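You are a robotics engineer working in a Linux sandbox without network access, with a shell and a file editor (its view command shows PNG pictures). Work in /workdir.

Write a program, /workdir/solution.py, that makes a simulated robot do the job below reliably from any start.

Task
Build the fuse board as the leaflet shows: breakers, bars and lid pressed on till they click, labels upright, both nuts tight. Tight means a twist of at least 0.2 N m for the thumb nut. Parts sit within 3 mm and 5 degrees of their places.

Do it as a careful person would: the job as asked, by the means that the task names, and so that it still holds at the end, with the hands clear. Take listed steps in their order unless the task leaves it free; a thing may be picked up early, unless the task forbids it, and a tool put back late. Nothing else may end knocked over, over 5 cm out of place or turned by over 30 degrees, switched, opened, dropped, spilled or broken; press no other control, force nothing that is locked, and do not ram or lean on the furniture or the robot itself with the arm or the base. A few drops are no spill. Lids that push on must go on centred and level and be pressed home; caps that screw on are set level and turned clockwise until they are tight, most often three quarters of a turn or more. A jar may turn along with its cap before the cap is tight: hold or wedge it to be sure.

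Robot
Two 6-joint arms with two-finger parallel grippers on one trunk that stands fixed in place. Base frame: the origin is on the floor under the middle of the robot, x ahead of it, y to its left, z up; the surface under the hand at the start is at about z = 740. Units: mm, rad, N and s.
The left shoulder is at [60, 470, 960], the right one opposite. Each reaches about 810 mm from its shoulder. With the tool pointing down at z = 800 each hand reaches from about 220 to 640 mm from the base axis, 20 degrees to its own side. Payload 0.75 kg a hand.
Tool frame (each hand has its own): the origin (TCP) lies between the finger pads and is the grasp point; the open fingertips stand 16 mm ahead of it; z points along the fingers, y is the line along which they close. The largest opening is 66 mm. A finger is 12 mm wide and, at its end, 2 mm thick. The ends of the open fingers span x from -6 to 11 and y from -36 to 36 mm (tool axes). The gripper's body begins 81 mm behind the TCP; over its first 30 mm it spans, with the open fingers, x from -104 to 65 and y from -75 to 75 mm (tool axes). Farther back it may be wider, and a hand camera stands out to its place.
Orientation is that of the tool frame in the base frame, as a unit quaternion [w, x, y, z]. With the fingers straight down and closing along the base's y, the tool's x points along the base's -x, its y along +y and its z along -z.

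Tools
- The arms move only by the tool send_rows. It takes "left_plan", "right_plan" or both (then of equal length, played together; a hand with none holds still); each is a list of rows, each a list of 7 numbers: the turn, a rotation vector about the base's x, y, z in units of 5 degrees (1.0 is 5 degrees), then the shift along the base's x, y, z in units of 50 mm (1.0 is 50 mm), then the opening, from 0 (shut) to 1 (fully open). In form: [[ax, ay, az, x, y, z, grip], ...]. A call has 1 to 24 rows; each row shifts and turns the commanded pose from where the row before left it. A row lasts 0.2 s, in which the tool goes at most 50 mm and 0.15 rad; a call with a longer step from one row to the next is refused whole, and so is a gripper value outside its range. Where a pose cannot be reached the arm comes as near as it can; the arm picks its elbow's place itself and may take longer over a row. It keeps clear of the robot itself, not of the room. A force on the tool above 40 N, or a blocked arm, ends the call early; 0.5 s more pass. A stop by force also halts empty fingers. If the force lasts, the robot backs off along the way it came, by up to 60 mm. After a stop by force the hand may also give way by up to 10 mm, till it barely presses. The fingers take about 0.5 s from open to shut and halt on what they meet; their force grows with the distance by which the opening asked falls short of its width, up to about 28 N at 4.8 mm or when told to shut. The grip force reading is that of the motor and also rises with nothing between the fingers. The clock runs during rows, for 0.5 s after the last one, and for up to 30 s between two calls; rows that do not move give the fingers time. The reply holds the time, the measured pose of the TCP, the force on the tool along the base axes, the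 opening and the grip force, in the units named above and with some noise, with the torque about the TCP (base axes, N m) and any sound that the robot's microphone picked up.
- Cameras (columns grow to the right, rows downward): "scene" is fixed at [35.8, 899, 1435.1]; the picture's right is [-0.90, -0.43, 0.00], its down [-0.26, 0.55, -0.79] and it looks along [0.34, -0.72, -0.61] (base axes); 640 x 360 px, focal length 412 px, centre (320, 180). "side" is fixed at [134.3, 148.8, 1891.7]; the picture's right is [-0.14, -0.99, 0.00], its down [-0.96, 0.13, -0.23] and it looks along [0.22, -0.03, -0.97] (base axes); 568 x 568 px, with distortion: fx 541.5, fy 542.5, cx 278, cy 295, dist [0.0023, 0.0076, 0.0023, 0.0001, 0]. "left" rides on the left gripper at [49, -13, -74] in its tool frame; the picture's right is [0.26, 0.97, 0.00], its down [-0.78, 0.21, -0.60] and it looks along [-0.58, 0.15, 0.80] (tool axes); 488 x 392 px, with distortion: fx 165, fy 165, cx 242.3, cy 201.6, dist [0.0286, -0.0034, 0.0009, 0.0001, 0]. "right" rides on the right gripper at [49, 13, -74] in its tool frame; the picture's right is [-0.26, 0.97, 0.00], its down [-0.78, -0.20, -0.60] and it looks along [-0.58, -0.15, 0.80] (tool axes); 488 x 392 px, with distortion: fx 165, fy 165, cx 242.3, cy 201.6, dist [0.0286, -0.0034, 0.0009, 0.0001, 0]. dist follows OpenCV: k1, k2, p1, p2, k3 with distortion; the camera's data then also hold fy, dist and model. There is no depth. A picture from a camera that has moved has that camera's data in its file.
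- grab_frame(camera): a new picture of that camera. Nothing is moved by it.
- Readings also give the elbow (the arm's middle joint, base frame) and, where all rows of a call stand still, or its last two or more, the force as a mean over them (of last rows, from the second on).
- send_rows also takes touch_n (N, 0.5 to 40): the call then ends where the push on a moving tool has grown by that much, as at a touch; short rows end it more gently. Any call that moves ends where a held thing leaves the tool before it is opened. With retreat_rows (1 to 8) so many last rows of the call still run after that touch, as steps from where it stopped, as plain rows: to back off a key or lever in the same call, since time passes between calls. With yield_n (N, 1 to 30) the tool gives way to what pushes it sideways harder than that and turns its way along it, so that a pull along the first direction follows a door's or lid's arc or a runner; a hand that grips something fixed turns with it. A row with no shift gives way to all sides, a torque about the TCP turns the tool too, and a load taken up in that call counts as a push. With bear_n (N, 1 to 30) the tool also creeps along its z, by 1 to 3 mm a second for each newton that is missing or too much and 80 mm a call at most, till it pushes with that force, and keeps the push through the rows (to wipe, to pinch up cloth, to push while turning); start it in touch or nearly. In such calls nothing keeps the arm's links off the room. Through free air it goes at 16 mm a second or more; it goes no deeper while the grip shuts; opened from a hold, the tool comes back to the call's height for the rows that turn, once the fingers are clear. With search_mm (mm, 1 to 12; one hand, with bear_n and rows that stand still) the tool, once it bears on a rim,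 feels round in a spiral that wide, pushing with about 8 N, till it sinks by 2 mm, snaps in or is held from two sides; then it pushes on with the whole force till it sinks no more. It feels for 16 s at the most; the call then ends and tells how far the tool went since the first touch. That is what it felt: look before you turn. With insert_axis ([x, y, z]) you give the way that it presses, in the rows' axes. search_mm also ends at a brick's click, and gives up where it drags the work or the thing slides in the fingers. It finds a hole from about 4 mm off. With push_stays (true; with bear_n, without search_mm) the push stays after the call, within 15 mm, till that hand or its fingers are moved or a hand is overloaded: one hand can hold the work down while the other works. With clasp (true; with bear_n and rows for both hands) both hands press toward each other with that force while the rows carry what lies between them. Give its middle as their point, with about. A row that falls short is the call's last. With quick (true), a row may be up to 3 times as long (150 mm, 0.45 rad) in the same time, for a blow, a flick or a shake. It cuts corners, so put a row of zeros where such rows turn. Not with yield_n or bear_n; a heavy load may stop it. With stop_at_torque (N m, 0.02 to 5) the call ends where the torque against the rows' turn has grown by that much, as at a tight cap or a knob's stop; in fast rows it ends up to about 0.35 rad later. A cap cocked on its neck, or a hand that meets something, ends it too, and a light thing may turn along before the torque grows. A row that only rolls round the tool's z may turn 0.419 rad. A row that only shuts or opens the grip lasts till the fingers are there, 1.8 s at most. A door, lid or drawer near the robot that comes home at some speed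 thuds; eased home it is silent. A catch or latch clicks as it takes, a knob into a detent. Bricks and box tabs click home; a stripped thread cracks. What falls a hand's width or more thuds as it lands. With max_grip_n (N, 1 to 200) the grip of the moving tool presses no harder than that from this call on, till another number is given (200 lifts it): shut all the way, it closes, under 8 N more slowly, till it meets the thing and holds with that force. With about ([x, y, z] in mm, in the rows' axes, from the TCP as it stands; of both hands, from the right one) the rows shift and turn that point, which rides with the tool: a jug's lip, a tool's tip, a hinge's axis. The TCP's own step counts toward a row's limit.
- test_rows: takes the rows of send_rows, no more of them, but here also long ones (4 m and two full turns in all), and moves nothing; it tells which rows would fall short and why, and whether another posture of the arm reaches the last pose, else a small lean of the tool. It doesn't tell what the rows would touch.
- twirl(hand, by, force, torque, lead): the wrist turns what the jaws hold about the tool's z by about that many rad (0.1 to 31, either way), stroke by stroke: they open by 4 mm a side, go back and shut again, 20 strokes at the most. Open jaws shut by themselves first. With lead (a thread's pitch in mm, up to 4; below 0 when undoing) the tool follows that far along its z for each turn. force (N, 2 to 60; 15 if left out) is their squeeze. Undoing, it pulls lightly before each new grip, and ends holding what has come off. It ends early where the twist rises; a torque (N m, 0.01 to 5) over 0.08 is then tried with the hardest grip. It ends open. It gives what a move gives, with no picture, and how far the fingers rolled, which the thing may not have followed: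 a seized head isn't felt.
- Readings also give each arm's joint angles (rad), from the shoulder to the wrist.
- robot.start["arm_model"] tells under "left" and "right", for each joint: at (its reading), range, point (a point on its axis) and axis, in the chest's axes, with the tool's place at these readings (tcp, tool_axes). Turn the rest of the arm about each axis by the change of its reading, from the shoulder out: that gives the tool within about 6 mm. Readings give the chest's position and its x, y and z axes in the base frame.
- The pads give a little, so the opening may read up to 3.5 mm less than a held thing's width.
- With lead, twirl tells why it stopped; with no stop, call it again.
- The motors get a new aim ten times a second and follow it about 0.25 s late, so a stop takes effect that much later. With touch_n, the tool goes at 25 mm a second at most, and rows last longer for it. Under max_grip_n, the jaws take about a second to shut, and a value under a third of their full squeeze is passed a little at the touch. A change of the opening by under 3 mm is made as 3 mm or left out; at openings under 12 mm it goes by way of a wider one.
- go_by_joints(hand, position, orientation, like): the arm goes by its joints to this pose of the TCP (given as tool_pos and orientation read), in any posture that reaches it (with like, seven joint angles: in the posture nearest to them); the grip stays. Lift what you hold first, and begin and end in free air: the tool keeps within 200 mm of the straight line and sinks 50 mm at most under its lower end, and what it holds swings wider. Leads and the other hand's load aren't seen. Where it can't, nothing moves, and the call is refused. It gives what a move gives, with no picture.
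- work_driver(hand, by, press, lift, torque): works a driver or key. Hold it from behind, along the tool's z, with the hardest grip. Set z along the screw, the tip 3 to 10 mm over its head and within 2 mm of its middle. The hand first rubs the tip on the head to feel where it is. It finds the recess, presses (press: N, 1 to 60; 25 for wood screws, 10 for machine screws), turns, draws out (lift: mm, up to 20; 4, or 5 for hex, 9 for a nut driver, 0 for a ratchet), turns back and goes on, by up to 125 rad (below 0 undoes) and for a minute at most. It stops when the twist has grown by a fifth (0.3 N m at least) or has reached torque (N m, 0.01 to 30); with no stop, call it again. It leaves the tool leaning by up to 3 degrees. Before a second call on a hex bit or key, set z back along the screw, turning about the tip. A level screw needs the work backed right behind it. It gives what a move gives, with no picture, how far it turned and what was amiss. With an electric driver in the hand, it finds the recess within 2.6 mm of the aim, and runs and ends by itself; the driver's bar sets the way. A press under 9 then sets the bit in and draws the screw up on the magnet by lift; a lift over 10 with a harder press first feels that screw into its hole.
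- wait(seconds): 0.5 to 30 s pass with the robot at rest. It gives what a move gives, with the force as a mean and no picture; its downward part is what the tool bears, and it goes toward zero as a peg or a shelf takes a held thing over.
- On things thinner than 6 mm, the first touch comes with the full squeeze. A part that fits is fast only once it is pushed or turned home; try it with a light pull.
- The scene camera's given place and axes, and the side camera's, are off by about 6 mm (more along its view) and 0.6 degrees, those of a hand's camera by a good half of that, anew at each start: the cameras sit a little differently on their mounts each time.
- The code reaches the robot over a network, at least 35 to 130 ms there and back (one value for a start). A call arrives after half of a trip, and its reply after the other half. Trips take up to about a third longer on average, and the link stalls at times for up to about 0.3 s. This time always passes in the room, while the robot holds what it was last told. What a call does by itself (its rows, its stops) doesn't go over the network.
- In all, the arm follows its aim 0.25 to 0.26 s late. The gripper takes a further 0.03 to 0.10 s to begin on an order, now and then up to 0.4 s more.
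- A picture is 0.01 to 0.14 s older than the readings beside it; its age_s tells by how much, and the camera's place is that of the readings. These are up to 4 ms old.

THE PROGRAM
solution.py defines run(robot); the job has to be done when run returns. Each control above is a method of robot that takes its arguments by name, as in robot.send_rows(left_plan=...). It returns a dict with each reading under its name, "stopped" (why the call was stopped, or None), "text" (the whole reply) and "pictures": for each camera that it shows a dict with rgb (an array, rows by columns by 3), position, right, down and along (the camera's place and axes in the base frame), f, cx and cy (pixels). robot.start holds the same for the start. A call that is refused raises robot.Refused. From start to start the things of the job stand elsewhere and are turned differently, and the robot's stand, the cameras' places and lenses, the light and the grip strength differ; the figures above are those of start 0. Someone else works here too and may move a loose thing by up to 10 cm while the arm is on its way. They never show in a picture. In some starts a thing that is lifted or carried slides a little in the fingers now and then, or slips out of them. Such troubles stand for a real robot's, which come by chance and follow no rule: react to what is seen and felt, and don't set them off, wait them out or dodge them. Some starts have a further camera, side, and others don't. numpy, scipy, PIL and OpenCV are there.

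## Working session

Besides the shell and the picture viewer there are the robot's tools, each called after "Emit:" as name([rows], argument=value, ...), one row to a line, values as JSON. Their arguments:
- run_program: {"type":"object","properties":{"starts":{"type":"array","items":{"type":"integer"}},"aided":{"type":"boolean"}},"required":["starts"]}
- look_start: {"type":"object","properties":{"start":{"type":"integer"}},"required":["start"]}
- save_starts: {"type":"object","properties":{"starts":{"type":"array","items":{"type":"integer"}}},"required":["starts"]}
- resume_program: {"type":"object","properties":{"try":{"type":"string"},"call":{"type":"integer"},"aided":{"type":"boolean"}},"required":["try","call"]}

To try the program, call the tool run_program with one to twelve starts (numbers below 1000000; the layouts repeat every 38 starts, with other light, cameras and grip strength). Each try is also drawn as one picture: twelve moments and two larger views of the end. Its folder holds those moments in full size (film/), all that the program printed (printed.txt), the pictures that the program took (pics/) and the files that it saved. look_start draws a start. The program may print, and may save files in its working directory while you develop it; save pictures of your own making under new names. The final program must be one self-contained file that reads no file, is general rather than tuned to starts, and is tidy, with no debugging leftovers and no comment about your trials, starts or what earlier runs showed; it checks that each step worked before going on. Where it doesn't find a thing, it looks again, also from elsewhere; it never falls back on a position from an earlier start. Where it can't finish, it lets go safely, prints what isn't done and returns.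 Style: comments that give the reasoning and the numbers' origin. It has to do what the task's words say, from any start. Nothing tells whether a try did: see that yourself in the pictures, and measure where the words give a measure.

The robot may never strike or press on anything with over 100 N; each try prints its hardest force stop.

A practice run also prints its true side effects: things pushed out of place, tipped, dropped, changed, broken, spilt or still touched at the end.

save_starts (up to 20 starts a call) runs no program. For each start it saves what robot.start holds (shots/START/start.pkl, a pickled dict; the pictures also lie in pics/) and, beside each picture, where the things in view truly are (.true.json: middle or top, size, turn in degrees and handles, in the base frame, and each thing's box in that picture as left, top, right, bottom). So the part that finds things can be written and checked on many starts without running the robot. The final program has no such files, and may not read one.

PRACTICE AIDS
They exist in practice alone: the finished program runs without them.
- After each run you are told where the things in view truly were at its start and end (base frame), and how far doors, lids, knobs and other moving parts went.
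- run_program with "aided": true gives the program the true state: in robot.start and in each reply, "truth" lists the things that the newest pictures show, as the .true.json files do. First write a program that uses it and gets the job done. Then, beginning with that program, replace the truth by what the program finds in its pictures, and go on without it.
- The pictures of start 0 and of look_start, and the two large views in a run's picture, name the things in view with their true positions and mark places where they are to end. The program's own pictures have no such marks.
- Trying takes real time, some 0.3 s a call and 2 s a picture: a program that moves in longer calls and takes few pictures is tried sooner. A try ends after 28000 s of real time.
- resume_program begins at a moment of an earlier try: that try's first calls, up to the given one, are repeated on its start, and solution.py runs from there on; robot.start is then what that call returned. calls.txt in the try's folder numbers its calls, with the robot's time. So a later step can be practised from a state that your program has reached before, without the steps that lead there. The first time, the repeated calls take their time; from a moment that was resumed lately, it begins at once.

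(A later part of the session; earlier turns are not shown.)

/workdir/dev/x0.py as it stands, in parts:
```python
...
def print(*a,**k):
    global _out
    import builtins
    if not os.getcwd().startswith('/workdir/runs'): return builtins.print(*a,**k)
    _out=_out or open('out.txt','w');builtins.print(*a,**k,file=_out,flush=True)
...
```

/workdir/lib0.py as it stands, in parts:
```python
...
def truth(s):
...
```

```bash
cd /workdir; cat src/35_belief.py src/40_arm.py src/45_scene.py
```

```text
# ---------------------------------------------------------------- what is known, and how well

class Belief:
    """A Kalman filter over the corrections of frames. The frames hold the means; this holds their covariance."""

    def __init__(self):
        self.slots, self.P, self.moved = {}, np.zeros((0, 0)), np.zeros(0)

    def admit(self, frame, spread):
        """Takes a frame in, or forgets all that was known of it, and leaves it uncertain by spread."""
        if frame not in self.slots:
            self.slots[frame] = slice(len(self.P), len(self.P) + len(spread))
            self.P, self.moved = np.pad(self.P, (0, len(spread))), np.pad(self.moved, (0, len(spread)))
        slot = self.slots[frame]
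        self.P[slot], self.P[:, slot] = 0, 0
        self.loosen(frame, spread)

    def loosen(self, frame, spread):
        slot = self.slots[frame]
        self.P[slot, slot] += np.diag(np.square(spread))

    def fade(self, frame, kept, spread):
        """Keeps only a share of what is known of each of a frame's numbers; the rest is drawn anew."""
        slot = self.slots[frame]
        self.P[slot] *= kept[:, None]
        self.P[:, slot] *= kept
        self.loosen(frame, spread * np.sqrt(1 - kept ** 2))

    def memory(self):
        return self.P.copy(), {frame: frame.mean for frame in self.slots}

    def recall(self, memory):
        self.P, self.moved[:] = memory[0].copy(), 0
        for frame, mean in memory[1].items():
            frame.mean = mean

    def twists(self, frame):
        """How each unknown moves a frame, through its own pose or those of its parents."""
        J = np.zeros((6, len(self.P)))
        while frame is not None:
            if frame in self.slots:
                J[:, self.slots[frame]] = frame.twists()
            frame = frame.parent
        return J

    def doubt(self, frame, other, point):
        """The standard deviation in mm of a point on one frame, seen from another."""
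        J = self.twists(frame) - self.twists(other)
        J = J[:3] + np.cross(J[3:].T, point).T
        return np.sqrt(np.trace(J @ self.P @ J.T))

    def apply(self, step):
        for frame, slot in self.slots.items():
            if frame.local is not None:
                frame.correct(step[slot])
        self.moved += step

    def lead(self, frame, other, T):
        """Starts the next fit with frame at pose T relative to other, by the likeliest corrections."""
        for _ in range(3):
            J, p = self.twists(frame) - self.twists(other), frame.T[:3, 3]
            J[:3] += np.cross(J[3:].T, p).T
            slack = np.diag(spreads(0.3, 0.1) ** 2)
            self.apply(self.P @ J.T @ np.linalg.solve(J @ self.P @ J.T + slack, gap(frame.T, other.T @ T)))

    def seek(self, view, things, sought, step, tries=1500):
        """A coarse search for things that move as one, over all the poses that their doubt allows."""
        edges, frame = Edges(view, things, sought), sought[0]
        if edges.sure.sum() < 25:
            return 0
        J, back = self.twists(frame) - self.twists(view.camera), inv(view.T)
        J[:3] += np.cross(J[3:].T, view.T[:3, 3]).T
        J = np.kron(np.eye(2), back[:3, :3]) @ J
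        root = np.linalg.cholesky(J @ self.P @ J.T + 1e-10 * np.eye(6))
        leaders, width = np.zeros((1, 6)), np.median(self.widths(edges, 60))
        for k in range(6):
            parents = leaders[np.arange(tries // 3 if k else tries) % len(leaders)]
            draws = np.vstack([leaders, parents + step * dice.normal(size=parents.shape)])
            moves = pose(rot(draws @ root[3:].T), draws @ root[:3].T)
            marks = edges.contrast(moves, np.clip(width * step / 5, 1.2, 7)) - 0.003 * dot(draws, draws)
            leaders, step = draws[np.argsort(-marks)[:24 >> k // 2]], step * (0.55 if k else 0.35)
        self.lead(frame, view.camera, moves[marks.argmax()] @ back @ frame.T)
        return marks.max()

    def fit(self, views, things, sought, widest=10.0, rounds=3):
        """Corrects all frames till the edges of the sought things lie on those in the views. Returns the edges."""
        eye, H = np.eye(len(self.P)), np.zeros_like(self.P)
        for k in range(rounds):
            if k in (0, rounds - 1):
                edges = [Edges(view, things, sought) for view in views]
            # The search is as wide as a point's place is in doubt, and narrows to 1.7 px in the last round.
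            widths = [1.7 * (self.widths(e, widest) / 1.7) ** (1 - k / (rounds - 1)) for e in edges]
            for e, width in zip(edges, widths):
                e.match(width)
            for _ in range(3):
                H, b = np.zeros_like(self.P), np.zeros(len(self.P))
                for e, width in zip(edges, widths):
                    self.gather(e, width, H, b)
                self.apply(np.linalg.solve(eye + self.P @ H, self.P @ (b + H @ self.moved)) - self.moved)
        self.P = np.linalg.solve(eye + self.P @ H, self.P)
        self.P = (self.P + self.P.T) / 2
        self.moved[:] = 0
        return edges

    def widths(self, edges, widest):
        edges.target = edges.aim()[1]
        J, camera = edges.errors()[1], self.twists(edges.view.camera)
        variance = np.zeros(len(J))
        for index in np.unique(edges.who):
            D, mine = self.twists(edges.cast[index]) - camera, edges.who == index
            variance[mine] = dot(J[mine] @ (D @ self.P @ D.T), J[mine])
        return np.clip(2 * np.sqrt(variance + 0.6), 1.7, widest)

    def gather(self, edges, width, H, b):
        """Adds one picture's share to the normal equations, thing by thing."""
        (error, J), camera = edges.errors(), self.twists(edges.view.camera)
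        # Neighbouring points err alike, so each counts as if good to 0.7 px; far matches count ever less.
        weight = edges.weight / 0.7 ** 2 / (1 + (error / (0.5 * width)) ** 2) ** 2
        for index in np.unique(edges.who):
            thing, mine = edges.cast[index], edges.who == index
            D = self.twists(thing) - camera
            info, push = J[mine].T @ (J[mine] * weight[mine, None]), -J[mine].T @ (weight * error)[mine]
            # Light and the shapes' faults bias a thing's edges as a whole, by about 0.15 mm.
            bias = np.diag([0.15] * 3 + [0.15 / thing.shape.radius] * 3)
            bias[:3, 3:] = np.cross(thing.middle, bias[3:, 3:]).T
            damp = np.linalg.inv(np.eye(6) + info @ bias @ bias.T)
            H += D.T @ (damp @ info) @ D
            b += D.T @ (damp @ push)


# ---------------------------------------------------------------- the arms

# Links (mm) as robot.start["arm_model"] gives them: the elbow is 300 along and 60 off the upper arm.
SHOULDER, ELBOW, FOREARM, HAND = np.array([60, 470, 960.]), np.array([60, 0, 300.]), 300, 199.7
TOOL_AXES = np.array([[0, 0, 1.], [0, 1, 0], [-1, 0, 0]])
# The joints' ranges less a margin. The elbow is straight at 0.2 rad and the wrist at 0, where neither steers.
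LOWEST = np.array([-1.2, -1.6, 0.42, -2.2, 0.22, -2.95])
HIGHEST = np.array([1.9, 1.14, 2.75, 2.2, 2.1, 2.95])
OPEN = 66
# The middle of what the pads hold, in the tool's frame: near the fingertips, which meet first.
PADS = np.array([2, 0, 10.])
# Beyond its lasting offset, a joint lies about this far (rad) off its reading: an encoder's step.
WANDER = 0.0015


def spin(axis, angle):
    """Matrices of turns about x, y or z (0, 1, 2)."""
    R = np.zeros(np.shape(angle) + (3, 3))
    a, b = (axis + 1) % 3, (axis + 2) % 3
    R[..., axis, axis] = 1
    R[..., a, a] = R[..., b, b] = np.cos(angle)
    R[..., b, a] = np.sin(angle)
    R[..., a, b] = -R[..., b, a]
    return R


class Tool(Frame):
    """The true pose of a hand. Each joint lies off its reading by a lasting offset and by a smaller part, its
    wander, which changes as the arm moves; the pictures correct both."""

    def __init__(self, side, base):
        self.side, self.parent = side, base
        self.shoulder = SHOULDER * (1, -side, 1)
        self.q, self.offset, self.wander = np.zeros((3, 6))
        self.known = None, None

    def chain(self, q):
        """The tool's pose in the base frame at joint angles q, the joints' axes and a point on each."""
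        s, q = self.side, np.moveaxis(q, -1, 0)
        swivel = spin(2, s * q[0])
        upper = swivel @ spin(1, q[1])
        fore = upper @ spin(1, q[2] - np.pi / 2)
        rolled = fore @ spin(0, s * q[3])
        hand = rolled @ spin(1, q[4])
        elbow = self.shoulder + upper @ ELBOW
        wrist = elbow + fore[..., 0] * FOREARM
        T = pose(hand @ spin(0, s * q[5]) @ TOOL_AXES, wrist + hand[..., 0] * HAND)
        axes = s * swivel[..., 2], swivel[..., 1], swivel[..., 1], s * fore[..., 0], rolled[..., 1], s * hand[..., 0]
        return T, axes, (self.shoulder, self.shoulder, elbow, wrist, wrist, wrist)

    def solve(self, T):
        """Joint angles, elbow up, for poses in the base frame. Out of reach the elbow comes out straight."""
        s, upper = self.side, norm(ELBOW)
        wrist = T[..., :3, 3] - HAND * T[..., :3, 2] - self.shoulder
        far, yaw = norm(wrist, axis=-1), np.arctan2(wrist[..., 1], wrist[..., 0])
        rise = np.arcsin(wrist[..., 2] / far)
        near_angle = np.arccos(np.clip((upper ** 2 + far ** 2 - FOREARM ** 2) / (2 * upper * far), -1, 1))
        far_angle = np.arccos(np.clip((FOREARM ** 2 + far ** 2 - upper ** 2) / (2 * FOREARM * far), -1, 1))
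        lean, pitch = np.pi / 2 - rise - near_angle - np.arctan2(ELBOW[0], ELBOW[2]), far_angle - rise
        M = (spin(2, yaw) @ spin(1, pitch)).swapaxes(-1, -2) @ T[..., :3, :3] @ TOOL_AXES.T
        return np.stack([s * yaw, lean, pitch + np.pi / 2 - lean, s * np.arctan2(M[..., 1, 0], -M[..., 2, 0]),
                         np.arccos(np.clip(M[..., 0, 0], -1, 1)), s * np.arctan2(M[..., 0, 1], M[..., 0, 2])], -1)

    @property
    def local(self):
        q = self.q + self.offset + self.wander
        if self.known[0] != q.tobytes():
            self.known = q.tobytes(), self.chain(q)
        return self.known[1][0]

    def correct(self, step):
        self.offset, self.wander = self.offset + step[:6], self.wander + step[6:]

    @property
    def mean(self):
        return self.offset, self.wander

    @mean.setter
    def mean(self, value):
        self.offset, self.wander = value

    def twists(self):
        _, axes, points = self.chain(self.q + self.offset + self.wander)
        axes = np.array(axes) @ self.parent.T[:3, :3].T
        return np.tile(np.c_[np.cross(place(self.parent.T, np.array(points)), axes), axes].T, 2)

    def at(self, q):
        """Where the hand truly is when its joints read q."""
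        return self.parent.T @ self.chain(q + self.offset + self.wander)[0]

    def joints(self, T):
        """What the joints must read for the hand to be truly at T."""
        return self.solve(inv(self.parent.T) @ T) - self.offset - self.wander

    def margin(self, q):
        """How far, in rad, readings q are from the nearest limit; below zero they are beyond it."""
        true = q + self.offset + self.wander
        return np.minimum(np.minimum(q, true) - LOWEST, HIGHEST - q).min(-1)


def read_pose(reply, name):
    w, x, y, z = reply[name + '_orientation']
    return pose(Rotation.from_quat([x, y, z, w]).as_matrix(), reply[name + '_tool_pos'])


def read_joints(reply, name):
    """The six joints that move; the third of the seven readings is a dummy."""
    return np.delete(np.array(reply[name + '_joint angles'], float), 2)




# ---------------------------------------------------------------- the scene

def first_gain(picture):
    """A guess at the gains that take out a camera's colour cast: the palest things in view are white."""
    pixels = np.asarray(picture['rgb'], float)[::3, ::3].reshape(-1, 3)
    pale = pixels.min(1)
    return RGB[COLOUR['white']] / np.median(pixels[pale >= np.percentile(pale, 96)], 0)


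class Hand:
    """What is known of one hand: its pose, the place of its camera, its opening and what it holds."""

    def __init__(self, name, scene):
        self.name, s = name, 1 if name == 'right' else -1
        self.tool = Tool(s, scene.base)
        axes = [(-.256 * s, .9667, 0), (-.776, -.2055 * s, -.5964), (-.5765, -.1527 * s, .8027)]
        self.drawn_mount = pose(Rotation.from_matrix(np.transpose(axes)).as_matrix(), (48.8, 13 * s, -74.5))
        self.mount = Frame(self.drawn_mount, self.tool)
        self.opening, self.held, self.gain, self.pictures, self.seen_at = OPEN, None, None, 0, np.zeros(6)
        # The joints read 1 to 3 degrees off; the camera sits some 3 mm and 0.3 degrees off its drawn place.
        scene.belief.admit(self.tool, np.repeat([2 * DEG, WANDER], 6))
        scene.belief.admit(self.mount, spreads((3, 2, 4), 0.35))

    def fingers(self):
        """Both blades, then the coarser parts of the gripper, which only serve to mask what they hide."""
        sides = [(side, pose(p=Y * side * self.opening / 2)) for side in (1, -1)]
        return ([Thing(('blade', side), T, self.tool, plain=False) for side, T in sides]
                + [Thing(('knuckle', side), T, self.tool, plain=False) for side, T in sides]
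                + [Thing('palm', np.eye(4), self.tool, plain=False)])


class Scene:
    """All things in the mat's frame, whose origin lies under the middle of the housing."""

    def __init__(self):
        self.belief, self.bench = Belief(), Frame(np.eye(4))
        # The housing stands within the left arm's reach, on a level table whose top is at z = 740.
        self.base = Frame(pose(p=(-560, -90, -748)))
        self.belief.admit(self.base, spreads((45, 65, 3), (0.1, 0.1, 0.5)))
        self.mat, self.table, self.housing = (Thing(k, np.eye(4), self.bench) for k in ('mat', 'table', 'housing'))
        self.belief.admit(self.housing, spreads((1, 1, 0.1), (0.02, 0.02, 0.2)))
        self.fixed, self.parts = [self.mat, self.table, self.housing], []
        self.hands = {name: Hand(name, self) for name in ('left', 'right')}

    @property
    def things(self):
        return self.fixed + self.parts

    def register(self, view):
        """Finds the mat and the housing in a picture whose camera is still much in doubt. Tells how well."""
        belief, found = self.belief, []
        before = belief.memory()
        for attempt in range(12):
            belief.recall(before)
            # The cover passes for the housing in a blurred picture, so the search starts from several places.
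            if attempt:
                belief.apply(dice.multivariate_normal(belief.moved, belief.P, check_valid='ignore'))
            for step in (0.8, 0.25):
                belief.seek(view, self.things, self.fixed, step)
            edges = belief.fit([view], self.things, self.fixed, 4)[0]
            shown, matched = sum(edges.agreement(thing) for thing in self.fixed)
            found.append((matched / (shown + 100), belief.memory()))
            if found[-1][0] > 0.5:
                break
        share, after = max(found, key=lambda entry: entry[0])
        belief.recall(after if share > 0.35 else before)
        return share

    def see(self, hand, picture, sought=None):
        """Corrects the hand and all things that its picture shows. Returns the edges that were sought."""
        belief, tool = self.belief, hand.tool
        tool.q = tool.solve(camera_pose(picture) @ inv(hand.drawn_mount))
        kept = 0.9 * np.exp(-norm(tool.q - hand.seen_at) / 0.5)
        belief.fade(tool, np.repeat([1, kept], 6), WANDER)
        tool.wander, hand.seen_at = tool.wander * kept, tool.q
        view = View(picture, hand.mount, first_gain(picture) if hand.gain is None else hand.gain, hand.fingers())
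        sought = list(self.things if sought is None else sought)
        if hand.pictures == 0:
            belief.seek(view, [], view.riders[:2], 1.2)
            belief.fit([view], [], view.riders[:2], 3)
        if hand.pictures < 4 and hand.held is None:
            sought += view.riders[:2]
        if belief.doubt(hand.mount, self.bench, place(view.T, Z * 200)) > 6:
            self.register(view)
        edges = belief.fit([view], self.things, sought)[0]
        if hand.pictures < 4:
            hand.gain = self.true_gain(view)
            view.balance(hand.gain)
        hand.pictures += 1
        return edges

    def true_gain(self, view):
        """The gains that give the mat its known colour, averaged with those of the pictures before."""
        grid, _, colour, tones = view.render(self.things, 8)
        mat = colour == COLOUR['mat']
        if mat.sum() < 100:
            return view.gain
        return np.sqrt(view.gain * np.median(tones[mat] / (view.read(grid, view.raw)[mat] + 0.5), 0))
```

```bash
cd /workdir; cat src/50_motion.py dev/x0.py dev/mk.py dev/ov.py dev/pv.py dev/vw.py lib0.py
```

```text
# ---------------------------------------------------------------- moving an arm

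# A joint trails its command by this much (rad) for friction, whichever way it last went.
FRICTION = np.array([2.8, 17, 7, 2.6, 4, 3.9]) * 1e-3
# The joints' stiffness in N m / rad, from how the force reading grows as the command goes beyond a touch.
STIFFNESS = np.array([50, 330, 280, 95, 46, 13])


class Trouble(Exception):
    """Something went otherwise than planned; the step in hand is looked at afresh."""


def eased(path, lengths):
    """Rows along a path whose legs take so many rows each at full speed. The first and last go at half speed."""
    way = np.r_[0, np.cumsum(lengths + 1e-9)]
    steps = np.ones(int(np.ceil(way[-1] + 0.9)))
    steps[[0, -1]] = 0.5
    marks = np.cumsum(steps) / steps.sum() * way[-1]
    return np.stack([np.interp(marks, way, column) for column in path.T], 1)


class Arm:
    """Drives one hand. The commands lead the wanted joint angles by what sag and friction will take off them."""

    def __init__(self, robot, scene, name):
        self.robot, self.scene, self.name = robot, scene, name
        self.hand, self.tool = scene.hands[name], scene.hands[name].tool
        self.way, self.bias, self.grip, self.in_step = np.zeros(6), np.zeros(6), 1.0, False
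        self.note(robot.start)
        self.aim = self.tool.q + self.sag(self.tool.q)

    def note(self, reply):
        self.reply, self.tool.q = reply, read_joints(reply, self.name)
        self.hand.opening = reply[self.name + '_opening']

    def sag(self, q):
        """What the arm's weight takes off each joint, as measured: in mrad, by levers in units of 100 mm."""
        T, axes, points = self.tool.chain(q)
        lever = lambda joint, point: np.cross(point - points[joint], -Z) @ axes[joint] / 100
        elbow, wrist, tip = points[2], points[3], T[:3, 3]
        return 1e-3 * np.array([0, -27.9 - 11 * lever(1, elbow) + 5.3 * lever(1, wrist), 11.8 - 5.8 * lever(2, wrist),
                                -4 * lever(3, tip), -0.5 - 3.1 * lever(4, tip), 1])

    def sync(self):
        """Rows only add to the command, which is unknown at the start and after a stop; this sets it outright."""
        T = self.tool.chain(self.aim)[0]
        x, y, z, w = Rotation.from_matrix(T[:3, :3]).as_quat()
        self.note(self.robot.go_by_joints(hand=self.name, position=T[:3, 3].tolist(), orientation=[w, x, y, z],
                                          like=np.insert(self.aim, 2, 0).tolist()))
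        self.in_step, self.bias = True, np.zeros(6)

    def send(self, aims, grips=None, **options):
        """Plays commanded joint angles, one a row."""
        T = self.tool.chain(np.vstack([self.aim, aims]))[0]
        rows = np.c_[turn_of(T[1:, :3, :3] @ T[:-1, :3, :3].swapaxes(1, 2)) / (5 * DEG),
                     np.diff(T[:, :3, 3], axis=0) / 50, np.broadcast_to(self.grip if grips is None else grips, len(aims))]
        for first in range(0, len(rows), 24):
            part = rows[first:first + 24]
            self.note(self.robot.send_rows(**{self.name + '_plan': part.tolist()}, **options))
            self.aim, self.grip = aims[first + len(part) - 1], part[-1, 6]
            if self.reply['stopped']:
                self.aim, self.in_step = self.tool.q + self.sag(self.tool.q), False
                raise Trouble(f'the {self.name} arm was stopped: {self.reply["stopped"]}')

    def follow(self, path, speed=42, rest=1, grip=None, force=0, **options):
        """Takes the joints along a path of readings, at speed mm a row, and learns from where they come to rest."""
        start, path = self.tool.q, np.vstack([self.tool.q, path])
        T = self.tool.chain(path)[0]
        turns = norm(turn_of(T[1:, :3, :3] @ T[:-1, :3, :3].swapaxes(1, 2)), axis=1)
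        wanted = eased(path, np.maximum(norm(np.diff(T[:, :3, 3], axis=0), axis=1), turns * 350) / speed)
        aims, way, lead = [], self.way, self.aim - start - self.sag(start) - self.bias - FRICTION * self.way
        lead = np.clip(lead, -0.008, 0.008) * (force == 0)
        for q, step in zip(wanted, np.diff(wanted, axis=0, prepend=[start])):
            self.way = np.clip(self.way + step / 0.001, -1, 1)
            lead = lead * np.where(np.abs(step) > 0.0005, 0.8, 1) * (np.abs(self.way + way) > 0.5)
            aims.append(q + self.sag(q) + self.bias + FRICTION * self.way + lead + self.strain(q, force))
        self.send(self.within_limits(np.array(aims + aims[-1:] * rest)), grip, **options)
        if force:
            return
        gone = np.minimum(np.abs(self.tool.q - start) / 0.004, 1) * np.abs(self.way)
        self.bias += 0.15 * gone * (wanted[-1] + lead - self.tool.q)

    def within_limits(self, aims):
        """Halves rows that would go further than a row may: 50 mm and 0.15 rad."""
        while True:
            T = self.tool.chain(np.vstack([self.aim, aims]))[0]
            steps = np.array([gap(a, b) for a, b in zip(T, T[1:])])
            long = np.flatnonzero((norm(steps[:, :3], axis=1) > 49.5) | (norm(steps[:, 3:], axis=1) > 0.148))
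            if not len(long):
                return aims
            aims = np.insert(aims, long, (np.vstack([self.aim, aims])[long] + aims[long]) / 2, 0)

    def straight(self, A, B):
        """Joint readings along the straight way from one true pose to another."""
        step = gap(A, B)
        count = int(max(norm(step[:3]) / 6, norm(step[3:]) / 0.04)) + 1
        return self.tool.joints(nudged(A, np.outer(np.arange(1, count + 1) / count, step)))

    def line(self, T, speed=20, **options):
        self.follow(self.straight(self.tool.T, T), speed, **options)

    def strain(self, q, force, twist=0):
        """By how much the commands must lead the joints for the pads to push down so hard, and turn clockwise."""
        T, axes, points = self.tool.chain(q)
        pads = place(T, PADS)
        return np.array([axis @ (np.cross(pads - point, -Z * force) / 1000 - Z * twist)
                         for axis, point in zip(axes, points)]) / STIFFNESS

    def press(self, T, force, rows=3, rest=1):
        """Pushes straight down at pose T. A command that merely lay lower would also push sideways, and slide."""
        q = self.tool.joints(T)
        self.way = np.clip((self.tool.joints(shifted(T, -Z * 3)) - q) / 0.001, -1, 1) * (force > 0)
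        aim = q + self.sag(q) + self.bias + FRICTION * self.way + self.strain(q, force)
        self.send(self.within_limits(np.vstack([np.linspace(self.aim, aim, rows + 1)[1:]] + [aim] * rest)))

    def jaws(self, opening, rows=4, **options):
        self.send(np.tile(self.aim, (rows, 1)), opening / OPEN, **options)

    def look(self, sought=None):
        picture = self.robot.grab_frame(camera=self.name)['pictures'][self.name]
        return self.scene.see(self.hand, picture, sought)
"experiment harness"
import sys,os,time,pickle;sys.path[:0]=['/workdir/dev','/workdir']
import mk,vw,lib0,ov;globals().update(mk.load())
np.set_printoptions(precision=1,suppress=True,linewidth=200)
_out=None
def print(*a,**k):
    global _out
    import builtins
    if not os.getcwd().startswith('/workdir/runs'): return builtins.print(*a,**k)
    _out=_out or open('out.txt','w');builtins.print(*a,**k,file=_out,flush=True)
class Logged:
    def __init__(s,robot):
        s.r=robot;s.start=robot.start;s.Refused=robot.Refused;s.log=[('start',{},robot.start,{})];s.arms={};s.n=0
    def __getattr__(s,name):
        f=getattr(s.r,name)
        def call(**kw):
            r=f(**kw);s.n+=1
            s.log.append((name,kw,r,{}))
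            t=r.get('text','')
            extra=[l for l in t.split('\n') if l and not l.startswith(('t:','left_','right_','chest','left joints allow','right joints allow'))]
            if name!='grab_frame' and extra: print('   >>',s.n,r.get('t'),extra)
            return r
        return call
    def save(s): pickle.dump(s.log,open('log.pkl','wb'))
_send=Arm.send
def send(self,aims,*a,**k):
    q0=self.tool.q.copy();a0=self.aim.copy()
    try: _send(self,aims,*a,**k)
    finally: self.robot.log[-1][3].update(arm=self.name,q0=q0,a0=a0,aims=aims,q=self.tool.q.copy(),way=self.way.copy(),held=self.hand.held and self.hand.held.kind,step=self.in_step)
Arm.send=send
def start_no(): return int(os.getcwd().split('start')[-1])
def setup(robot,known=True):
    R=Logged(robot);S=Scene()
    if known:
        o=pickle.load(open('/workdir/dev/st3.pkl','rb'))[1];H=o[-1][1]
        for i,(k,T,_,_) in enumerate(o[:-1]):
            if i==14: continue
            t=Thing(k,inv(H)@T,S.bench);S.parts.append(t);S.belief.admit(t,spreads(1,1))
    A={n:Arm(R,S,n) for n in('left','right')}
    for n in A: S.see(A[n].hand,R.start['pictures'][n]);A[n].sync()
    return R,S,A['left'],A['right']
DOWN=np.diag([-1.,1,-1])
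def ori(yaw=0,tilt=0,roll=0):
    return rot(Z*yaw*DEG)@rot(X*roll*DEG)@rot(-Y*tilt*DEG)@DOWN
PICS=[]
def look(arm,text='',sought=None):
    e=arm.look(sought);PICS.append(ov.overlay(e.view,None,1,text='%d %s'%(arm.robot.n,text)))
    cv2.imwrite('ov%03d.png'%arm.robot.n,ov.overlay(e.view,e,2)[...,::-1]);return e
def show(arm,T,text=''):
    g=gap(arm.tool.T,T);print('%-12s n%d t%.1f err'%(text,arm.robot.n,arm.reply['t']),-g[:3],-g[3:]/DEG,'F',arm.reply[arm.name+'_contact_force'],'op',arm.hand.opening)
def finish(R):
    R.save()
    for i in range(0,len(PICS),12): vw.sheet(PICS[i:i+12],'x%d_%d'%(start_no(),i//12),4,.78)
def find(S,kind,near):
    return min((t for t in S.parts if t.kind==kind),key=lambda t:norm(t.T[:2,3]-near))
def pinch(point,axis,toward,deep=12):
    "tool pose whose fingertips reach deep-16.. point is where the pads hold"
    y=unit(np.array(axis,float));z=unit(toward-y*(y@toward));R=np.c_[np.cross(y,z),y,z]
    return pose(R,np.array(point)-R@(2,0,deep))
def choose(arm,pairs,point,axis,leans=range(0,61,5),prefer=None,deep=10):
    "pairs: part poses that must be reachable; least lean about the closing axis"
    best=[]
    for lean in leans:
        for sg in(1,-1):
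            for fl in(1,-1):
                G=pinch(point,np.array(axis)*fl,rot(unit(np.array(axis,float))*lean*sg*DEG)@(pairs[0][:3,:3].T@-Z),deep)
                m=min(arm.tool.margin(arm.tool.joints(shifted(P@G,Z*h))) for P in pairs for h in(0,45))
                if m>.02: best.append((lean-10*((pairs[-1]@G)[2,0]<0)+abs(arm.tool.joints(pairs[-1]@G)[5]),lean*sg,fl,G))
    best.sort(key=lambda b:b[0]);print('grasp',best[0][1:3]);return best[0][3]
def go(arm,T,high=170,grip=None):
    if not arm.in_step: arm.sync()
    A=arm.tool.T;up=lambda T:shifted(T,Z*max(0,high-T[2,3]))
    def ok(T):
        while arm.tool.margin(arm.tool.joints(T))<0: T=shifted(T,-Z*5)
        return T
    a,b=ok(up(A)),ok(up(T));qa,qb=arm.tool.joints(a),arm.tool.joints(b)
    arm.follow(np.vstack([arm.straight(A,a),np.linspace(qa,qb,12),arm.straight(b,T)]),grip=grip)
def park(arm):
    s=arm.tool.side;go(arm,pose(ori(0),(-200,-100-s*450,230)),230)
def pick(arm,part,G,width,high=170):
    S=arm.scene
    go(arm,shifted(part.T@G,Z*45),high,grip=min(1,(width+18)/OPEN));look(arm,'hover '+part.kind)
    arm.line(shifted(part.T@G,Z*20),12);look(arm,'near');T=part.T@G
    arm.line(T,8);show(arm,T,'at grasp')
    arm.jaws(0);print('   opening',arm.hand.opening,arm.reply[arm.name+'_grasp_force'])
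    part.local,part.parent=inv(arm.tool.T)@part.T,arm.tool;arm.hand.held=part;S.belief.admit(part,spreads(2,4))
    arm.line(shifted(arm.tool.T,Z*45),15);e=look(arm,'lifted');print('   in hand',gap(inv(G),part.local)*[1,1,1,57,57,57],e.agreement(part),arm.hand.opening)
def tell(arm,part,seat,text):
    g=gap(seat,part.T);print('%-8s n%d part off seat'%(text,arm.robot.n),g[:3],g[3:]/DEG,'F',arm.reply[arm.name+'_contact_force'],'op',arm.hand.opening)
def bring(arm,part,seat,entry,off=(0,0,0),high=170):
    at=lambda h:shifted(seat,Z*h+off)@inv(part.local)
    go(arm,at(entry+25),high);look(arm,'over');tell(arm,part,seat,'over')
    arm.line(at(entry+8),10);look(arm,'near');tell(arm,part,seat,'near')
    arm.line(at(entry+4),5);tell(arm,part,seat,'nearer')
    arm.line(at(0),6);touched(arm,part);look(arm,'down');tell(arm,part,seat,'down')
def touched(arm,part):
    B=arm.scene.belief;B.loosen(arm.scene.housing,spreads((1,1,0),(0,0,.2)));B.loosen(part,spreads(1.2,2.5));B.loosen(arm.tool,np.repeat([0,.004],6))
def push(arm,part,seat,forces=(6,12,18,24,30)):
    T0=seat@inv(part.local)
    for f in forces:
        T=T0.copy();T[2,3]=arm.tool.T[2,3]
        arm.press(T,f);tell(arm,part,seat,'push%d'%f);print('       M',arm.reply[arm.name+'_wrist_torque'])
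        if 'heard' in arm.reply['text']: break
    touched(arm,part);look(arm,'pushed');tell(arm,part,seat,'pushed')
def release(arm,part,seat,width):
    S=arm.scene;arm.press(arm.tool.T,0);touched(arm,part);look(arm,'eased');tell(arm,part,seat,'eased')
    arm.jaws(min(OPEN,width+12));part.local,part.parent=part.T,S.bench;arm.hand.held=None;S.belief.admit(part,spreads(2,3))
    arm.line(shifted(arm.tool.T,Z*30),12);e=look(arm,'left');tell(arm,part,seat,'left');print('  ',e.agreement(part),'housing',gap(np.eye(4),S.housing.T)*[1,1,1,57,57,57])
def slot(n,w=1): return pose(p=(0,81-18*(n-1)-9*(w-1),FLOOR))

def away(L): go(L,pose(ori(0),(-200,350,230)),230)
def hand_over(L,Rt,p,mid,point,axis,width):
    away(L);G=choose(Rt,[p.T,mid],point,axis);pick(Rt,p,G,width);bring(Rt,p,mid,0);release(Rt,p,mid,width);park(Rt)
def cover(R,S,L,Rt):
    p=find(S,'cover',(0,0));seat=pose(p=(0,0,WALL_TOP+1))
    G=choose(L,[p.T,seat],(-FIN_X,0,41),X,deep=10);pick(L,p,G,8.4);bring(L,p,seat,14,high=190);push(L,p,seat,(6,));release(L,p,seat,8.4)
def hover(arm,part,seat,entry,off=(0,0,0),high=170):
    at=lambda h:shifted(seat,Z*h+off)@inv(part.local)
    go(arm,at(entry+25),high);look(arm,'over');arm.line(at(entry+8),10);look(arm,'near');arm.line(at(entry+1),5);tell(arm,part,seat,'near')
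def feel(arm,part,seat,bear,mm=4):
    down=inv(arm.scene.base.T)[:3,:3]@-Z;down=arm.tool.chain(arm.tool.q)[0][:3,:3]@arm.tool.T[:3,:3].T@-Z
    arm.note(arm.robot.send_rows(**{arm.name+'_plan':[[0]*6+[0]]*10},bear_n=bear,search_mm=mm,insert_axis=down.tolist()))
    arm.aim=arm.tool.q+arm.sag(arm.tool.q);arm.in_step=False;tell(arm,part,seat,'felt');touched(arm,part);look(arm,'felt');tell(arm,part,seat,'felt')
import glob,sys,types
def source(upto='99'):
    return ''.join(open(f).read() for f in sorted(glob.glob('/workdir/src/*.py')) if f.split('/')[-1][:2]<=upto)
def load(upto='99'):
    g={}
    for f in sorted(glob.glob('/workdir/src/*.py')):
        if f.split('/')[-1][:2]<=upto: exec(compile(open(f).read(),f,'exec'),g)
    return g
import cv2,numpy as np
def overlay(view,edges=None,scale=2,gamma=.75,text=None,crop=None):
    im=(np.clip(view.raw*view.gain/255,0,1)**gamma*255).astype(np.uint8)
    x0,y0=0,0
    if crop is not None:
        x0,y0,x1,y1=[int(c) for c in crop];im=cv2.copyMakeBorder(im,400,400,400,400,cv2.BORDER_CONSTANT)[y0+400:y1+400,x0+400:x1+400]
    im=cv2.resize(im,None,fx=scale,fy=scale,interpolation=cv2.INTER_CUBIC)
    for e in ([] if edges is None else edges if isinstance(edges,list) else [edges]):
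        if not len(e.who): continue
        px=e.aim()[1]
        ok=(e.weight*np.exp(-.5*(e.errors()[0]/.8)**2)>.3*e.trust) if hasattr(e,'weight') else np.ones(len(px),bool)
        for p,o in zip(px,ok):
            c=(int(round(((p[0]-x0+.5)*scale-.5)*16)),int(round(((p[1]-y0+.5)*scale-.5)*16)))
            cv2.circle(im,c,14,(0,255,255) if o else (255,0,255),-1,cv2.LINE_AA,4)
    if text: cv2.putText(im,text,(4,im.shape[0]-8),0,.55,(255,255,0),2)
    return im
import sys,pickle;sys.path[:0]=['/workdir/dev']
import vw,cv2,numpy as np
def get(run):
    return {i:(kw['camera'],r['pictures'][kw['camera']]) for i,(n,kw,r,x) in enumerate(pickle.load(open(f'/workdir/runs/{run}/log.pkl','rb'))) if n=='grab_frame'}
if __name__=='__main__':
    # run n,n,n x0,y0,x1,y1 scale cols
    P=get(sys.argv[1]);ns=[int(a) for a in sys.argv[2].split(',')];box=[int(a) for a in sys.argv[3].split(',')];s=float(sys.argv[4]);cols=int(sys.argv[5])
    g=float(sys.argv[6]) if len(sys.argv)>6 else .8
    vw.sheet([vw.zoom(P[n][1]['rgb'],*box,s=s,gamma=g,grid=0) for n in ns],'a',cols,1,ns)
import pickle,cv2,numpy as np
def pics(run):
    L=pickle.load(open(f'/workdir/runs/{run}/log.pkl','rb'))
    return [(c,r) for k,c,r in L if k=='pic']
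def sheet(ims,out,cols=4,scale=1,labels=None):
    ims=[cv2.resize(np.ascontiguousarray(i),None,fx=scale,fy=scale,interpolation=cv2.INTER_CUBIC) for i in ims]
    H=max(i.shape[0] for i in ims);W=max(i.shape[1] for i in ims)
    S=np.zeros((H*((len(ims)+cols-1)//cols),W*cols,3),np.uint8)
    for k,i in enumerate(ims):
        if labels is not None: cv2.putText(i,str(labels[k]),(5,22),0,.7,(255,255,0),2)
        S[k//cols*H:k//cols*H+i.shape[0],k%cols*W:k%cols*W+i.shape[1]]=i
    cv2.imwrite('/workdir/v/'+out+'.png',S[:,:,::-1])
def zoom(im,x0,y0,x1,y1,s=4,gamma=1,grid=20):
    a=im[y0:y1,x0:x1].astype(np.float32)/255
    a=(cv2.resize(a**gamma,None,fx=s,fy=s,interpolation=cv2.INTER_CUBIC).clip(0,1)*255).astype(np.uint8).copy()
    if grid:
        for x in range(-(-x0//grid)*grid,x1,grid):
            cv2.putText(a,str(x),(int((x-x0+.5)*s)-12,12),0,.4,(255,255,0),1)
            for y in range(-(-y0//grid)*grid,y1,grid): cv2.circle(a,(int((x-x0+.5)*s),int((y-y0+.5)*s)),1,(255,0,255),-1)
        for y in range(-(-y0//grid)*grid,y1,grid): cv2.putText(a,str(y),(0,int((y-y0+.5)*s)+4),0,.4,(255,255,0),1)
    return a
def plots(items,out,cols=3,size=(480,300)):
    "items: (title,[(x,y),...],line)"
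    ims=[];C=[(200,0,0),(0,130,0),(0,0,220),(200,120,0),(150,0,150),(0,140,140)]
    for it in items:
        title,series=it[:2];line=len(it)<3 or it[2]
        W,H=size;im=np.full((H,W,3),255,np.uint8)
        xs=np.concatenate([np.ravel(s[0]) for s in series]);ys=np.concatenate([np.ravel(s[1]) for s in series])
        x0,x1,y0,y1=xs.min(),xs.max()+1e-9,ys.min(),ys.max()+1e-9
        f=lambda x,y:(int(50+(x-x0)/(x1-x0)*(W-60)),int(H-20-(y-y0)/(y1-y0)*(H-42)))
        for k in range(5):
            x=x0+(x1-x0)*k/4;y=y0+(y1-y0)*k/4
            cv2.line(im,f(x,y0),f(x,y1),(225,)*3);cv2.line(im,f(x0,y),f(x1,y),(225,)*3)
            cv2.putText(im,'%.4g'%x,(f(x,y0)[0]-28,H-4),0,.38,(0,0,0));cv2.putText(im,'%.4g'%y,(0,f(x0,y)[1]+4),0,.38,(0,0,0))
        for s,c in zip(series,C*5):
            p=[f(a,b) for a,b in zip(*s)]
            for a in p: cv2.circle(im,a,2,c,-1)
            if line: cv2.polylines(im,[np.array(p)],False,c,1,cv2.LINE_AA)
        cv2.putText(im,title,(60,14),0,.5,(0,0,0));ims.append(im)
    sheet(ims,out,cols)
import pickle,json,cv2,numpy as np
def load(s): return pickle.load(open(f'/workdir/shots/{s}/start.pkl','rb'))
def truth(s):
    out={}
    for c in ['scene','side','left','right']:
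        try: t=json.load(open(f'/workdir/shots/{s}/pics/000_{c}.true.json'))
        except Exception: continue
        for th in t['things']:
            key=(th['name'],tuple(th.get('centre',th.get('top',[0]))))
            out[key]=th
    return list(out.values())
def ray(p,u,v):
    K=np.array([[p['f'],0,p['cx']],[0,p.get('fy',p['f']),p['cy']],[0,0,1]])
    d=np.array(p.get('dist',np.zeros(5)),float)
    x,y=cv2.undistortPoints(np.array([[[u,v]]],float),K,d)[0,0]
    return np.array(p['position']),x*np.array(p['right'])+y*np.array(p['down'])+np.array(p['along'])
def onz(p,u,v,z):
    o,d=ray(p,u,v); return o+d*(z-o[2])/d[2]
def tri(*obs):
    A=np.zeros((3,3));b=np.zeros(3)
    for p,u,v in obs:
        o,d=ray(p,u,v); d=d/np.linalg.norm(d); M=np.eye(3)-np.outer(d,d); A+=M;b+=M@o
    return np.linalg.solve(A,b)
```

```bash
cd /workdir; cat solution.py; ls runs; ls runs/006_start0 runs/010_start0 runs/010_start76; tail -5 runs/010_start0/out.txt; tail -5 runs/010_start38/out.txt; ls shots | wc -l; ls shots/0 shots/0/pics; python -c "
import lib0
for t in lib0.truth(0): print(t)
" | cut -c1-260; ps aux | head -20
```

```text
import sys;sys.path.insert(0,'/workdir/dev')
from x0 import *
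def e_breaker(R,S,L,Rt):
    for kind,near,n in(('orange',(0,0),5),('blue',(48,-205),6)):
        p=find(S,kind,near);hand_over(L,Rt,p,pose(p=(-160,-130,0)),(0,0,56),X,44)
        seat=shifted(slot(n),Z);G=choose(L,[p.T,seat],(0,0,56),X);pick(L,p,G,44);bring(L,p,seat,36,(0.5,0,0));push(L,p,seat,(10,16,22,26,30,34,38));release(L,p,seat,44)
def e_search(R,S,L,Rt):
    away(L);p=find(S,'grommet',(-138,-184));seat=pose(p=(NOTCH_X,-70,5))
    G=choose(Rt,[p.T,seat],(0,0,15),X);pick(Rt,p,G,12.6);hover(Rt,p,seat,23,(1.5,2,0));feel(Rt,p,seat,10);release(Rt,p,seat,12.6);park(Rt)
    p=find(S,'neutral',(0,0));seat=pose(p=(SOCKET_X,48,4))
    G=choose(L,[p.T,seat],(0,0,21),Y);pick(L,p,G,55.5);hover(L,p,seat,9,(-2.5,2,0));feel(L,p,seat,28);release(L,p,seat,55.5)
    p=find(S,'sleeve',(-245,-104));p.local=pose(p=p.local[:3,3]);seat=pose(p=(0,122,BOSS_TOP+1))
    G=choose(L,[p.T,seat],(0,0,30),Y);pick(L,p,G,16);hover(L,p,seat,STUD_TOP-BOSS_TOP,(2.5,-2,0));feel(L,p,seat,8);release(L,p,seat,16)
def e_lying(R,S,L,Rt):
    away(L)
    for kind,w in(('blank',16.5),):
        p=find(S,kind,(0,0));best=None
        for lean in range(-70,71,5):
          for fl in(1,-1):
            G=pinch((0,0,58),X*fl,rot(X*lean*DEG)@-Z,10)
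            for yaw in range(0,360,15):
                mid=pose(rot(Z*yaw*DEG),(-165,-130,0));Ts=[p.T@G,mid@G]
                m=min(Rt.tool.margin(Rt.tool.joints(shifted(T,Z*h))) for T in Ts for h in(0,45))
                c=max(T[2,2] for T in Ts)-.2*min(T[2,0] for T in Ts)
                if m>.05 and (best is None or c<best[0]): best=c,G,mid,lean,yaw
        c,G,mid,lean,yaw=best;print(c,lean,yaw,p.T@G,mid@G)
        pick(Rt,p,G,44,200);bring(Rt,p,mid,0,high=200);release(Rt,p,mid,44);park(Rt)
        seat=shifted(slot(10),Z);G=choose(L,[p.T,seat],(0,0,56),X);pick(L,p,G,44);bring(L,p,seat,36,(0.5,0,0));push(L,p,seat,(10,16,22,26,30,34,38));release(L,p,seat,44)
def e_nut(R,S,L,Rt):
    n=find(S,'nut',(0,0));hand_over(L,Rt,n,pose(p=(-170,-130,0)),(0,0,9),Y,25)
    p=find(S,'sleeve',(-245,-104));p.local=pose(p=p.local[:3,3]);seat=pose(p=(0,122,BOSS_TOP+1))
    G=choose(L,[p.T,seat],(0,0,30),Y);pick(L,p,G,16);bring(L,p,seat,STUD_TOP-BOSS_TOP);release(L,p,seat,16)
    cover(R,S,L,Rt)
    n.local=pose(rot(Z*1.2),n.local[:3,3]);G=pinch((0,0,9),Y,-Z,10);pick(L,n,G,25)
    seat=pose(rot(Z*1.2),(0,122,STUD_TOP+1));seat=shifted(seat,S.housing.T[:3,3]);bring(L,n,seat,2);push(L,n,seat,(5,))
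    G=inv(n.local);yaws=np.linspace(1.2,-1.9,30)
    for k in range(16):
        z=(L.tool.T@inv(G))[2,3];Ts=pose(rot(np.outer(yaws,Z)),np.r_[seat[:2,3],z])@G
        try: L.follow(L.tool.joints(Ts),48,force=3,stop_at_torque=.4)
        except Trouble as e: print(e)
        r=L.reply;print(k,'z %.1f'%(L.tool.T@inv(G))[2,3],'q5 %.2f'%L.tool.q[5],'e',(L.aim-L.tool.q)*1e3,r['left_wrist_torque'],r['left_contact_force'],L.hand.opening)
        if r['stopped']: break
        L.press(L.tool.T,0,1,0);L.jaws(35,3)
        if n.parent is L.tool: n.local,n.parent=n.T,S.bench;L.hand.held=None
        if k%3==0: S.belief.admit(n,spreads(2,3));look(L,'stroke%d'%k);tell(L,n,seat,'stroke')
        z=(L.tool.T@inv(G))[2,3];Ts=pose(rot(np.outer(yaws,Z)),np.r_[seat[:2,3],z])@G
        L.follow(L.tool.joints(Ts[::-1]),48);L.jaws(0,3)
    L.jaws(40);L.line(shifted(L.tool.T,Z*25));S.belief.admit(n,spreads(2,3));look(L,'end');tell(L,n,seat,'end')
def run(robot):
    R,S,L,Rt=setup(robot)
    try: {0:e_breaker,38:e_search,76:e_lying,114:e_nut}[start_no()](R,S,L,Rt)
    except Exception:
        import traceback;print(traceback.format_exc()[-600:])
    finally: finish(R)
003_start0
004_start0
005_start0
005_start1
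006_start0
006_start1
006_start14
006_start15
006_start16
006_start2
006_start3
006_start37
006_start5
006_start7
006_start8
006_start9
007_start0
007_start114
007_start38
007_start76
008_start0
008_start114
008_start38
008_start76
009_start0
009_start114
009_start38
009_start76
010_start0
010_start114
010_start38
010_start76
runs/006_start0:
calls.txt
film
film.png
log.pkl
pics
printed.txt
solution.py

runs/010_start0:
out.txt
ov005.png
ov007.png
ov011.png
ov013.png
ov015.png
ov018.png
ov020.png
ov023.png
ov026.png
ov028.png
ov032.png
ov034.png
ov036.png
ov039.png
ov043.png
ov045.png
ov048.png
ov051.png
ov053.png
ov057.png
ov059.png
ov061.png
ov064.png
ov066.png
ov069.png
ov072.png
ov074.png
ov078.png
pics
printed.txt
solution.py

runs/010_start76:
calls.txt
film
film.png
log.pkl
out.txt
pics
printed.txt
solution.py
   [253.6  40.5] housing [-0.2  0.7  0.2  0.1  0.1 -0.1]
grasp (-20, 1)
at grasp     n75 t103.4 err [-0.5  0.8 -0.5] [ 0.3  0.3 -0.1] F [-2.2, 3.3, 3.5] op 62.3
   opening 0.0 21.1
   in hand [-3.4 -2.4 -1.3 -3.4 -1.  -7.6] [163.6  23. ] 0.0
   [82.4 18.9] housing [1.4 0.2 0.  0.  0.  0. ]
grasp (-15, 1)
at grasp     n31 t64.8 err [-1.3  0.7 -1.3] [0.2 0.3 0. ] F [-4.1, 8.0, 3.2] op 65.9
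   opening 54.8 29.2
   in hand [-1.7 -0.5 -3.1  3.7 -5.5  1.5] [132.   73.6] 54.8
38
shots/0:
pics
start.pkl

shots/0/pics:
000_left.json
000_left.png
000_left.true.json
000_right.json
000_right.png
000_right.true.json
000_scene.json
000_scene.png
000_scene.true.json
000_side.json
000_side.png
000_side.true.json
{'name': 'cable grommet', 'centre': [286.0, 189.0, 756.0], 'size': [29.0, 13.0, 23.0], 'yaw': 162.0, 'tilt': 22, 'foot_top_z': [740.0, 772.0], 'box': [478, -5, 501, 12]}
{'name': 'cable grommet', 'centre': [276.0, 282.0, 746.0], 'size': [29.0, 13.0, 23.0], 'yaw': 77.0, 'tilt': 90, 'foot_top_z': [740.0, 753.0]}
{'name': 'cable grommet', 'centre': [392.0, -84.0, 759.0], 'size': [29.0, 13.0, 23.0], 'yaw': -167.0, 'tilt': 0, 'foot_top_z': [748.0, 771.0], 'box': [260, 130, 274, 152]}
{'name': 'spacer sleeve', 'centre': [301.0, -84.0, 768.0], 'size': [16.0, 15.0, 40.0], 'yaw': 64.0, 'tilt': 0, 'foot_top_z': [748.0, 788.0], 'box': [253, 69, 266, 86]}
{'name': 'spacer sleeve', 'centre': [285.0, -4.0, 760.0], 'size': [16.0, 15.0, 40.0], 'yaw': 105.0, 'tilt': 0, 'foot_top_z': [740.0, 780.0], 'box': [307, 32, 332, 53]}
{'name': 'front cover', 'centre': [607.0, 478.0, 773.0], 'size': [280.0, 174.0, 50.0], 'yaw': -8.0, 'tilt': 0, 'foot_top_z': [748.0, 798.0]}
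{'name': 'neutral bar', 'centre': [333.0, 30.0, 765.0], 'size': [56.0, 14.0, 34.0], 'yaw': -90.0, 'tilt': 0, 'foot_top_z': [748.0, 782.0], 'box': [317, 69, 371, 94]}
{'name': 'earth bar', 'centre': [367.0, -247.0, 755.0], 'size': [56.0, 14.0, 34.0], 'yaw': 18.0, 'tilt': 90, 'foot_top_z': [748.0, 762.0], 'box': [159, 126, 195, 162]}
{'name': 'main switch', 'centre': [611.0, -299.0, 766.0], 'size': [35.0, 81.0, 77.0], 'yaw': -118.0, 'tilt': 90, 'foot_top_z': [748.0, 783.0], 'box': [186, 223, 216, 251]}
{'name': 'trip switch', 'centre': [281.0, 76.0, 763.0], 'size': [35.0, 81.0, 77.0], 'yaw': 180.0, 'tilt': 79, 'foot_top_z': [736.0, 789.0], 'box': [341, -4, 443, 61]}
{'name': 'orange breaker', 'centre': [578.0, -165.0, 786.0], 'size': [17.0, 81.0, 77.0], 'yaw': -90.0, 'tilt': 0, 'foot_top_z': [748.0, 825.0], 'box': [237, 204, 251, 243]}
{'name': 'blue breaker', 'centre': [468.0, -265.0, 786.0], 'size': [17.0, 81.0, 77.0], 'yaw': -90.0, 'tilt': 0, 'foot_top_z': [748.0, 825.0], 'box': [173, 173, 200, 216]}
{'name': 'blue breaker', 'centre': [578.0, -105.0, 786.0], 'size': [17.0, 81.0, 77.0], 'yaw': -90.0, 'tilt': 0, 'foot_top_z': [748.0, 825.0], 'box': [262, 200, 276, 240]}
{'name': 'green breaker', 'centre': [468.0, -220.0, 786.0], 'size': [17.0, 81.0, 77.0], 'yaw': -90.0, 'tilt': 0, 'foot_top_z': [748.0, 825.0], 'box': [195, 169, 219, 214]}
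{'name': 'green breaker', 'centre': [468.0, -175.0, 786.0], 'size': [17.0, 81.0, 77.0], 'yaw': -90.0, 'tilt': 0, 'foot_top_z': [748.0, 825.0], 'box': [217, 165, 237, 210]}
{'name': 'blanking module', 'centre': [460.0, -88.0, 757.0], 'size': [17.0, 81.0, 68.0], 'yaw': 96.0, 'tilt': 90, 'foot_top_z': [748.0, 765.0], 'box': [247, 152, 288, 194]}
USER       PID %CPU %MEM    VSZ   RSS TTY      STAT START   TIME COMMAND
root         1  0.2  0.3  65352 13344 ?        S<Ll Dec25   1:19 /process_api --firecracker-init --addr 0.0.0.0:2024 --max-ws-buffer-size 32768 --block-local-connections --log-vsock-port 5002 --control-vsock-port 5001 --listen-vsock-port 2024 --tcp-readiness-only --auth-required
root         2  0.0  0.0      0     0 ?        S    Dec25   0:00 [kthreadd]
root         3  0.0  0.0      0     0 ?        S    Dec25   0:00 [pool_workqueue_release]
root         4  0.0  0.0      0     0 ?        I<   Dec25   0:00 [kworker/R-rcu_gp]
root         5  0.0  0.0      0     0 ?        I<   Dec25   0:00 [kworker/R-sync_wq]
root         6  0.0  0.0      0     0 ?        I<   Dec25   0:00 [kworker/R-kvfree_rcu_reclaim]
root         7  0.0  0.0      0     0 ?        I<   Dec25   0:00 [kworker/R-slub_flushwq]
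root         8  0.0  0.0      0     0 ?        I<   Dec25   0:00 [kworker/R-netns]
root        10  0.0  0.0      0     0 ?        I<   Dec25   0:00 [kworker/0:0H-kblockd]
root        13  0.0  0.0      0     0 ?        I<   Dec25   0:00 [kworker/R-mm_percpu_wq]
root        14  0.0  0.0      0     0 ?        S    Dec25   0:00 [ksoftirqd/0]
root        15  0.0  0.0      0     0 ?        I    Dec25   0:01 [rcu_preempt]
root        16  0.0  0.0      0     0 ?        S    Dec25   0:00 [rcu_exp_par_gp_kthread_worker/0]
root        17  0.0  0.0      0     0 ?        S    Dec25   0:00 [rcu_exp_gp_kthread_worker]
root        18  0.0  0.0      0     0 ?        S    Dec25   0:00 [migration/0]
root        19  0.0  0.0      0     0 ?        I<   Dec25   0:00 [kworker/R-vmap_drain]
root        20  0.0  0.0      0     0 ?        I<   Dec25   0:00 [kworker/R-vmap_drain_helpers]
root        21  0.0  0.0      0     0 ?        S    Dec25   0:00 [cpuhp/0]
root        22  0.0  0.0      0     0 ?        S    Dec25   0:00 [cpuhp/1]
```

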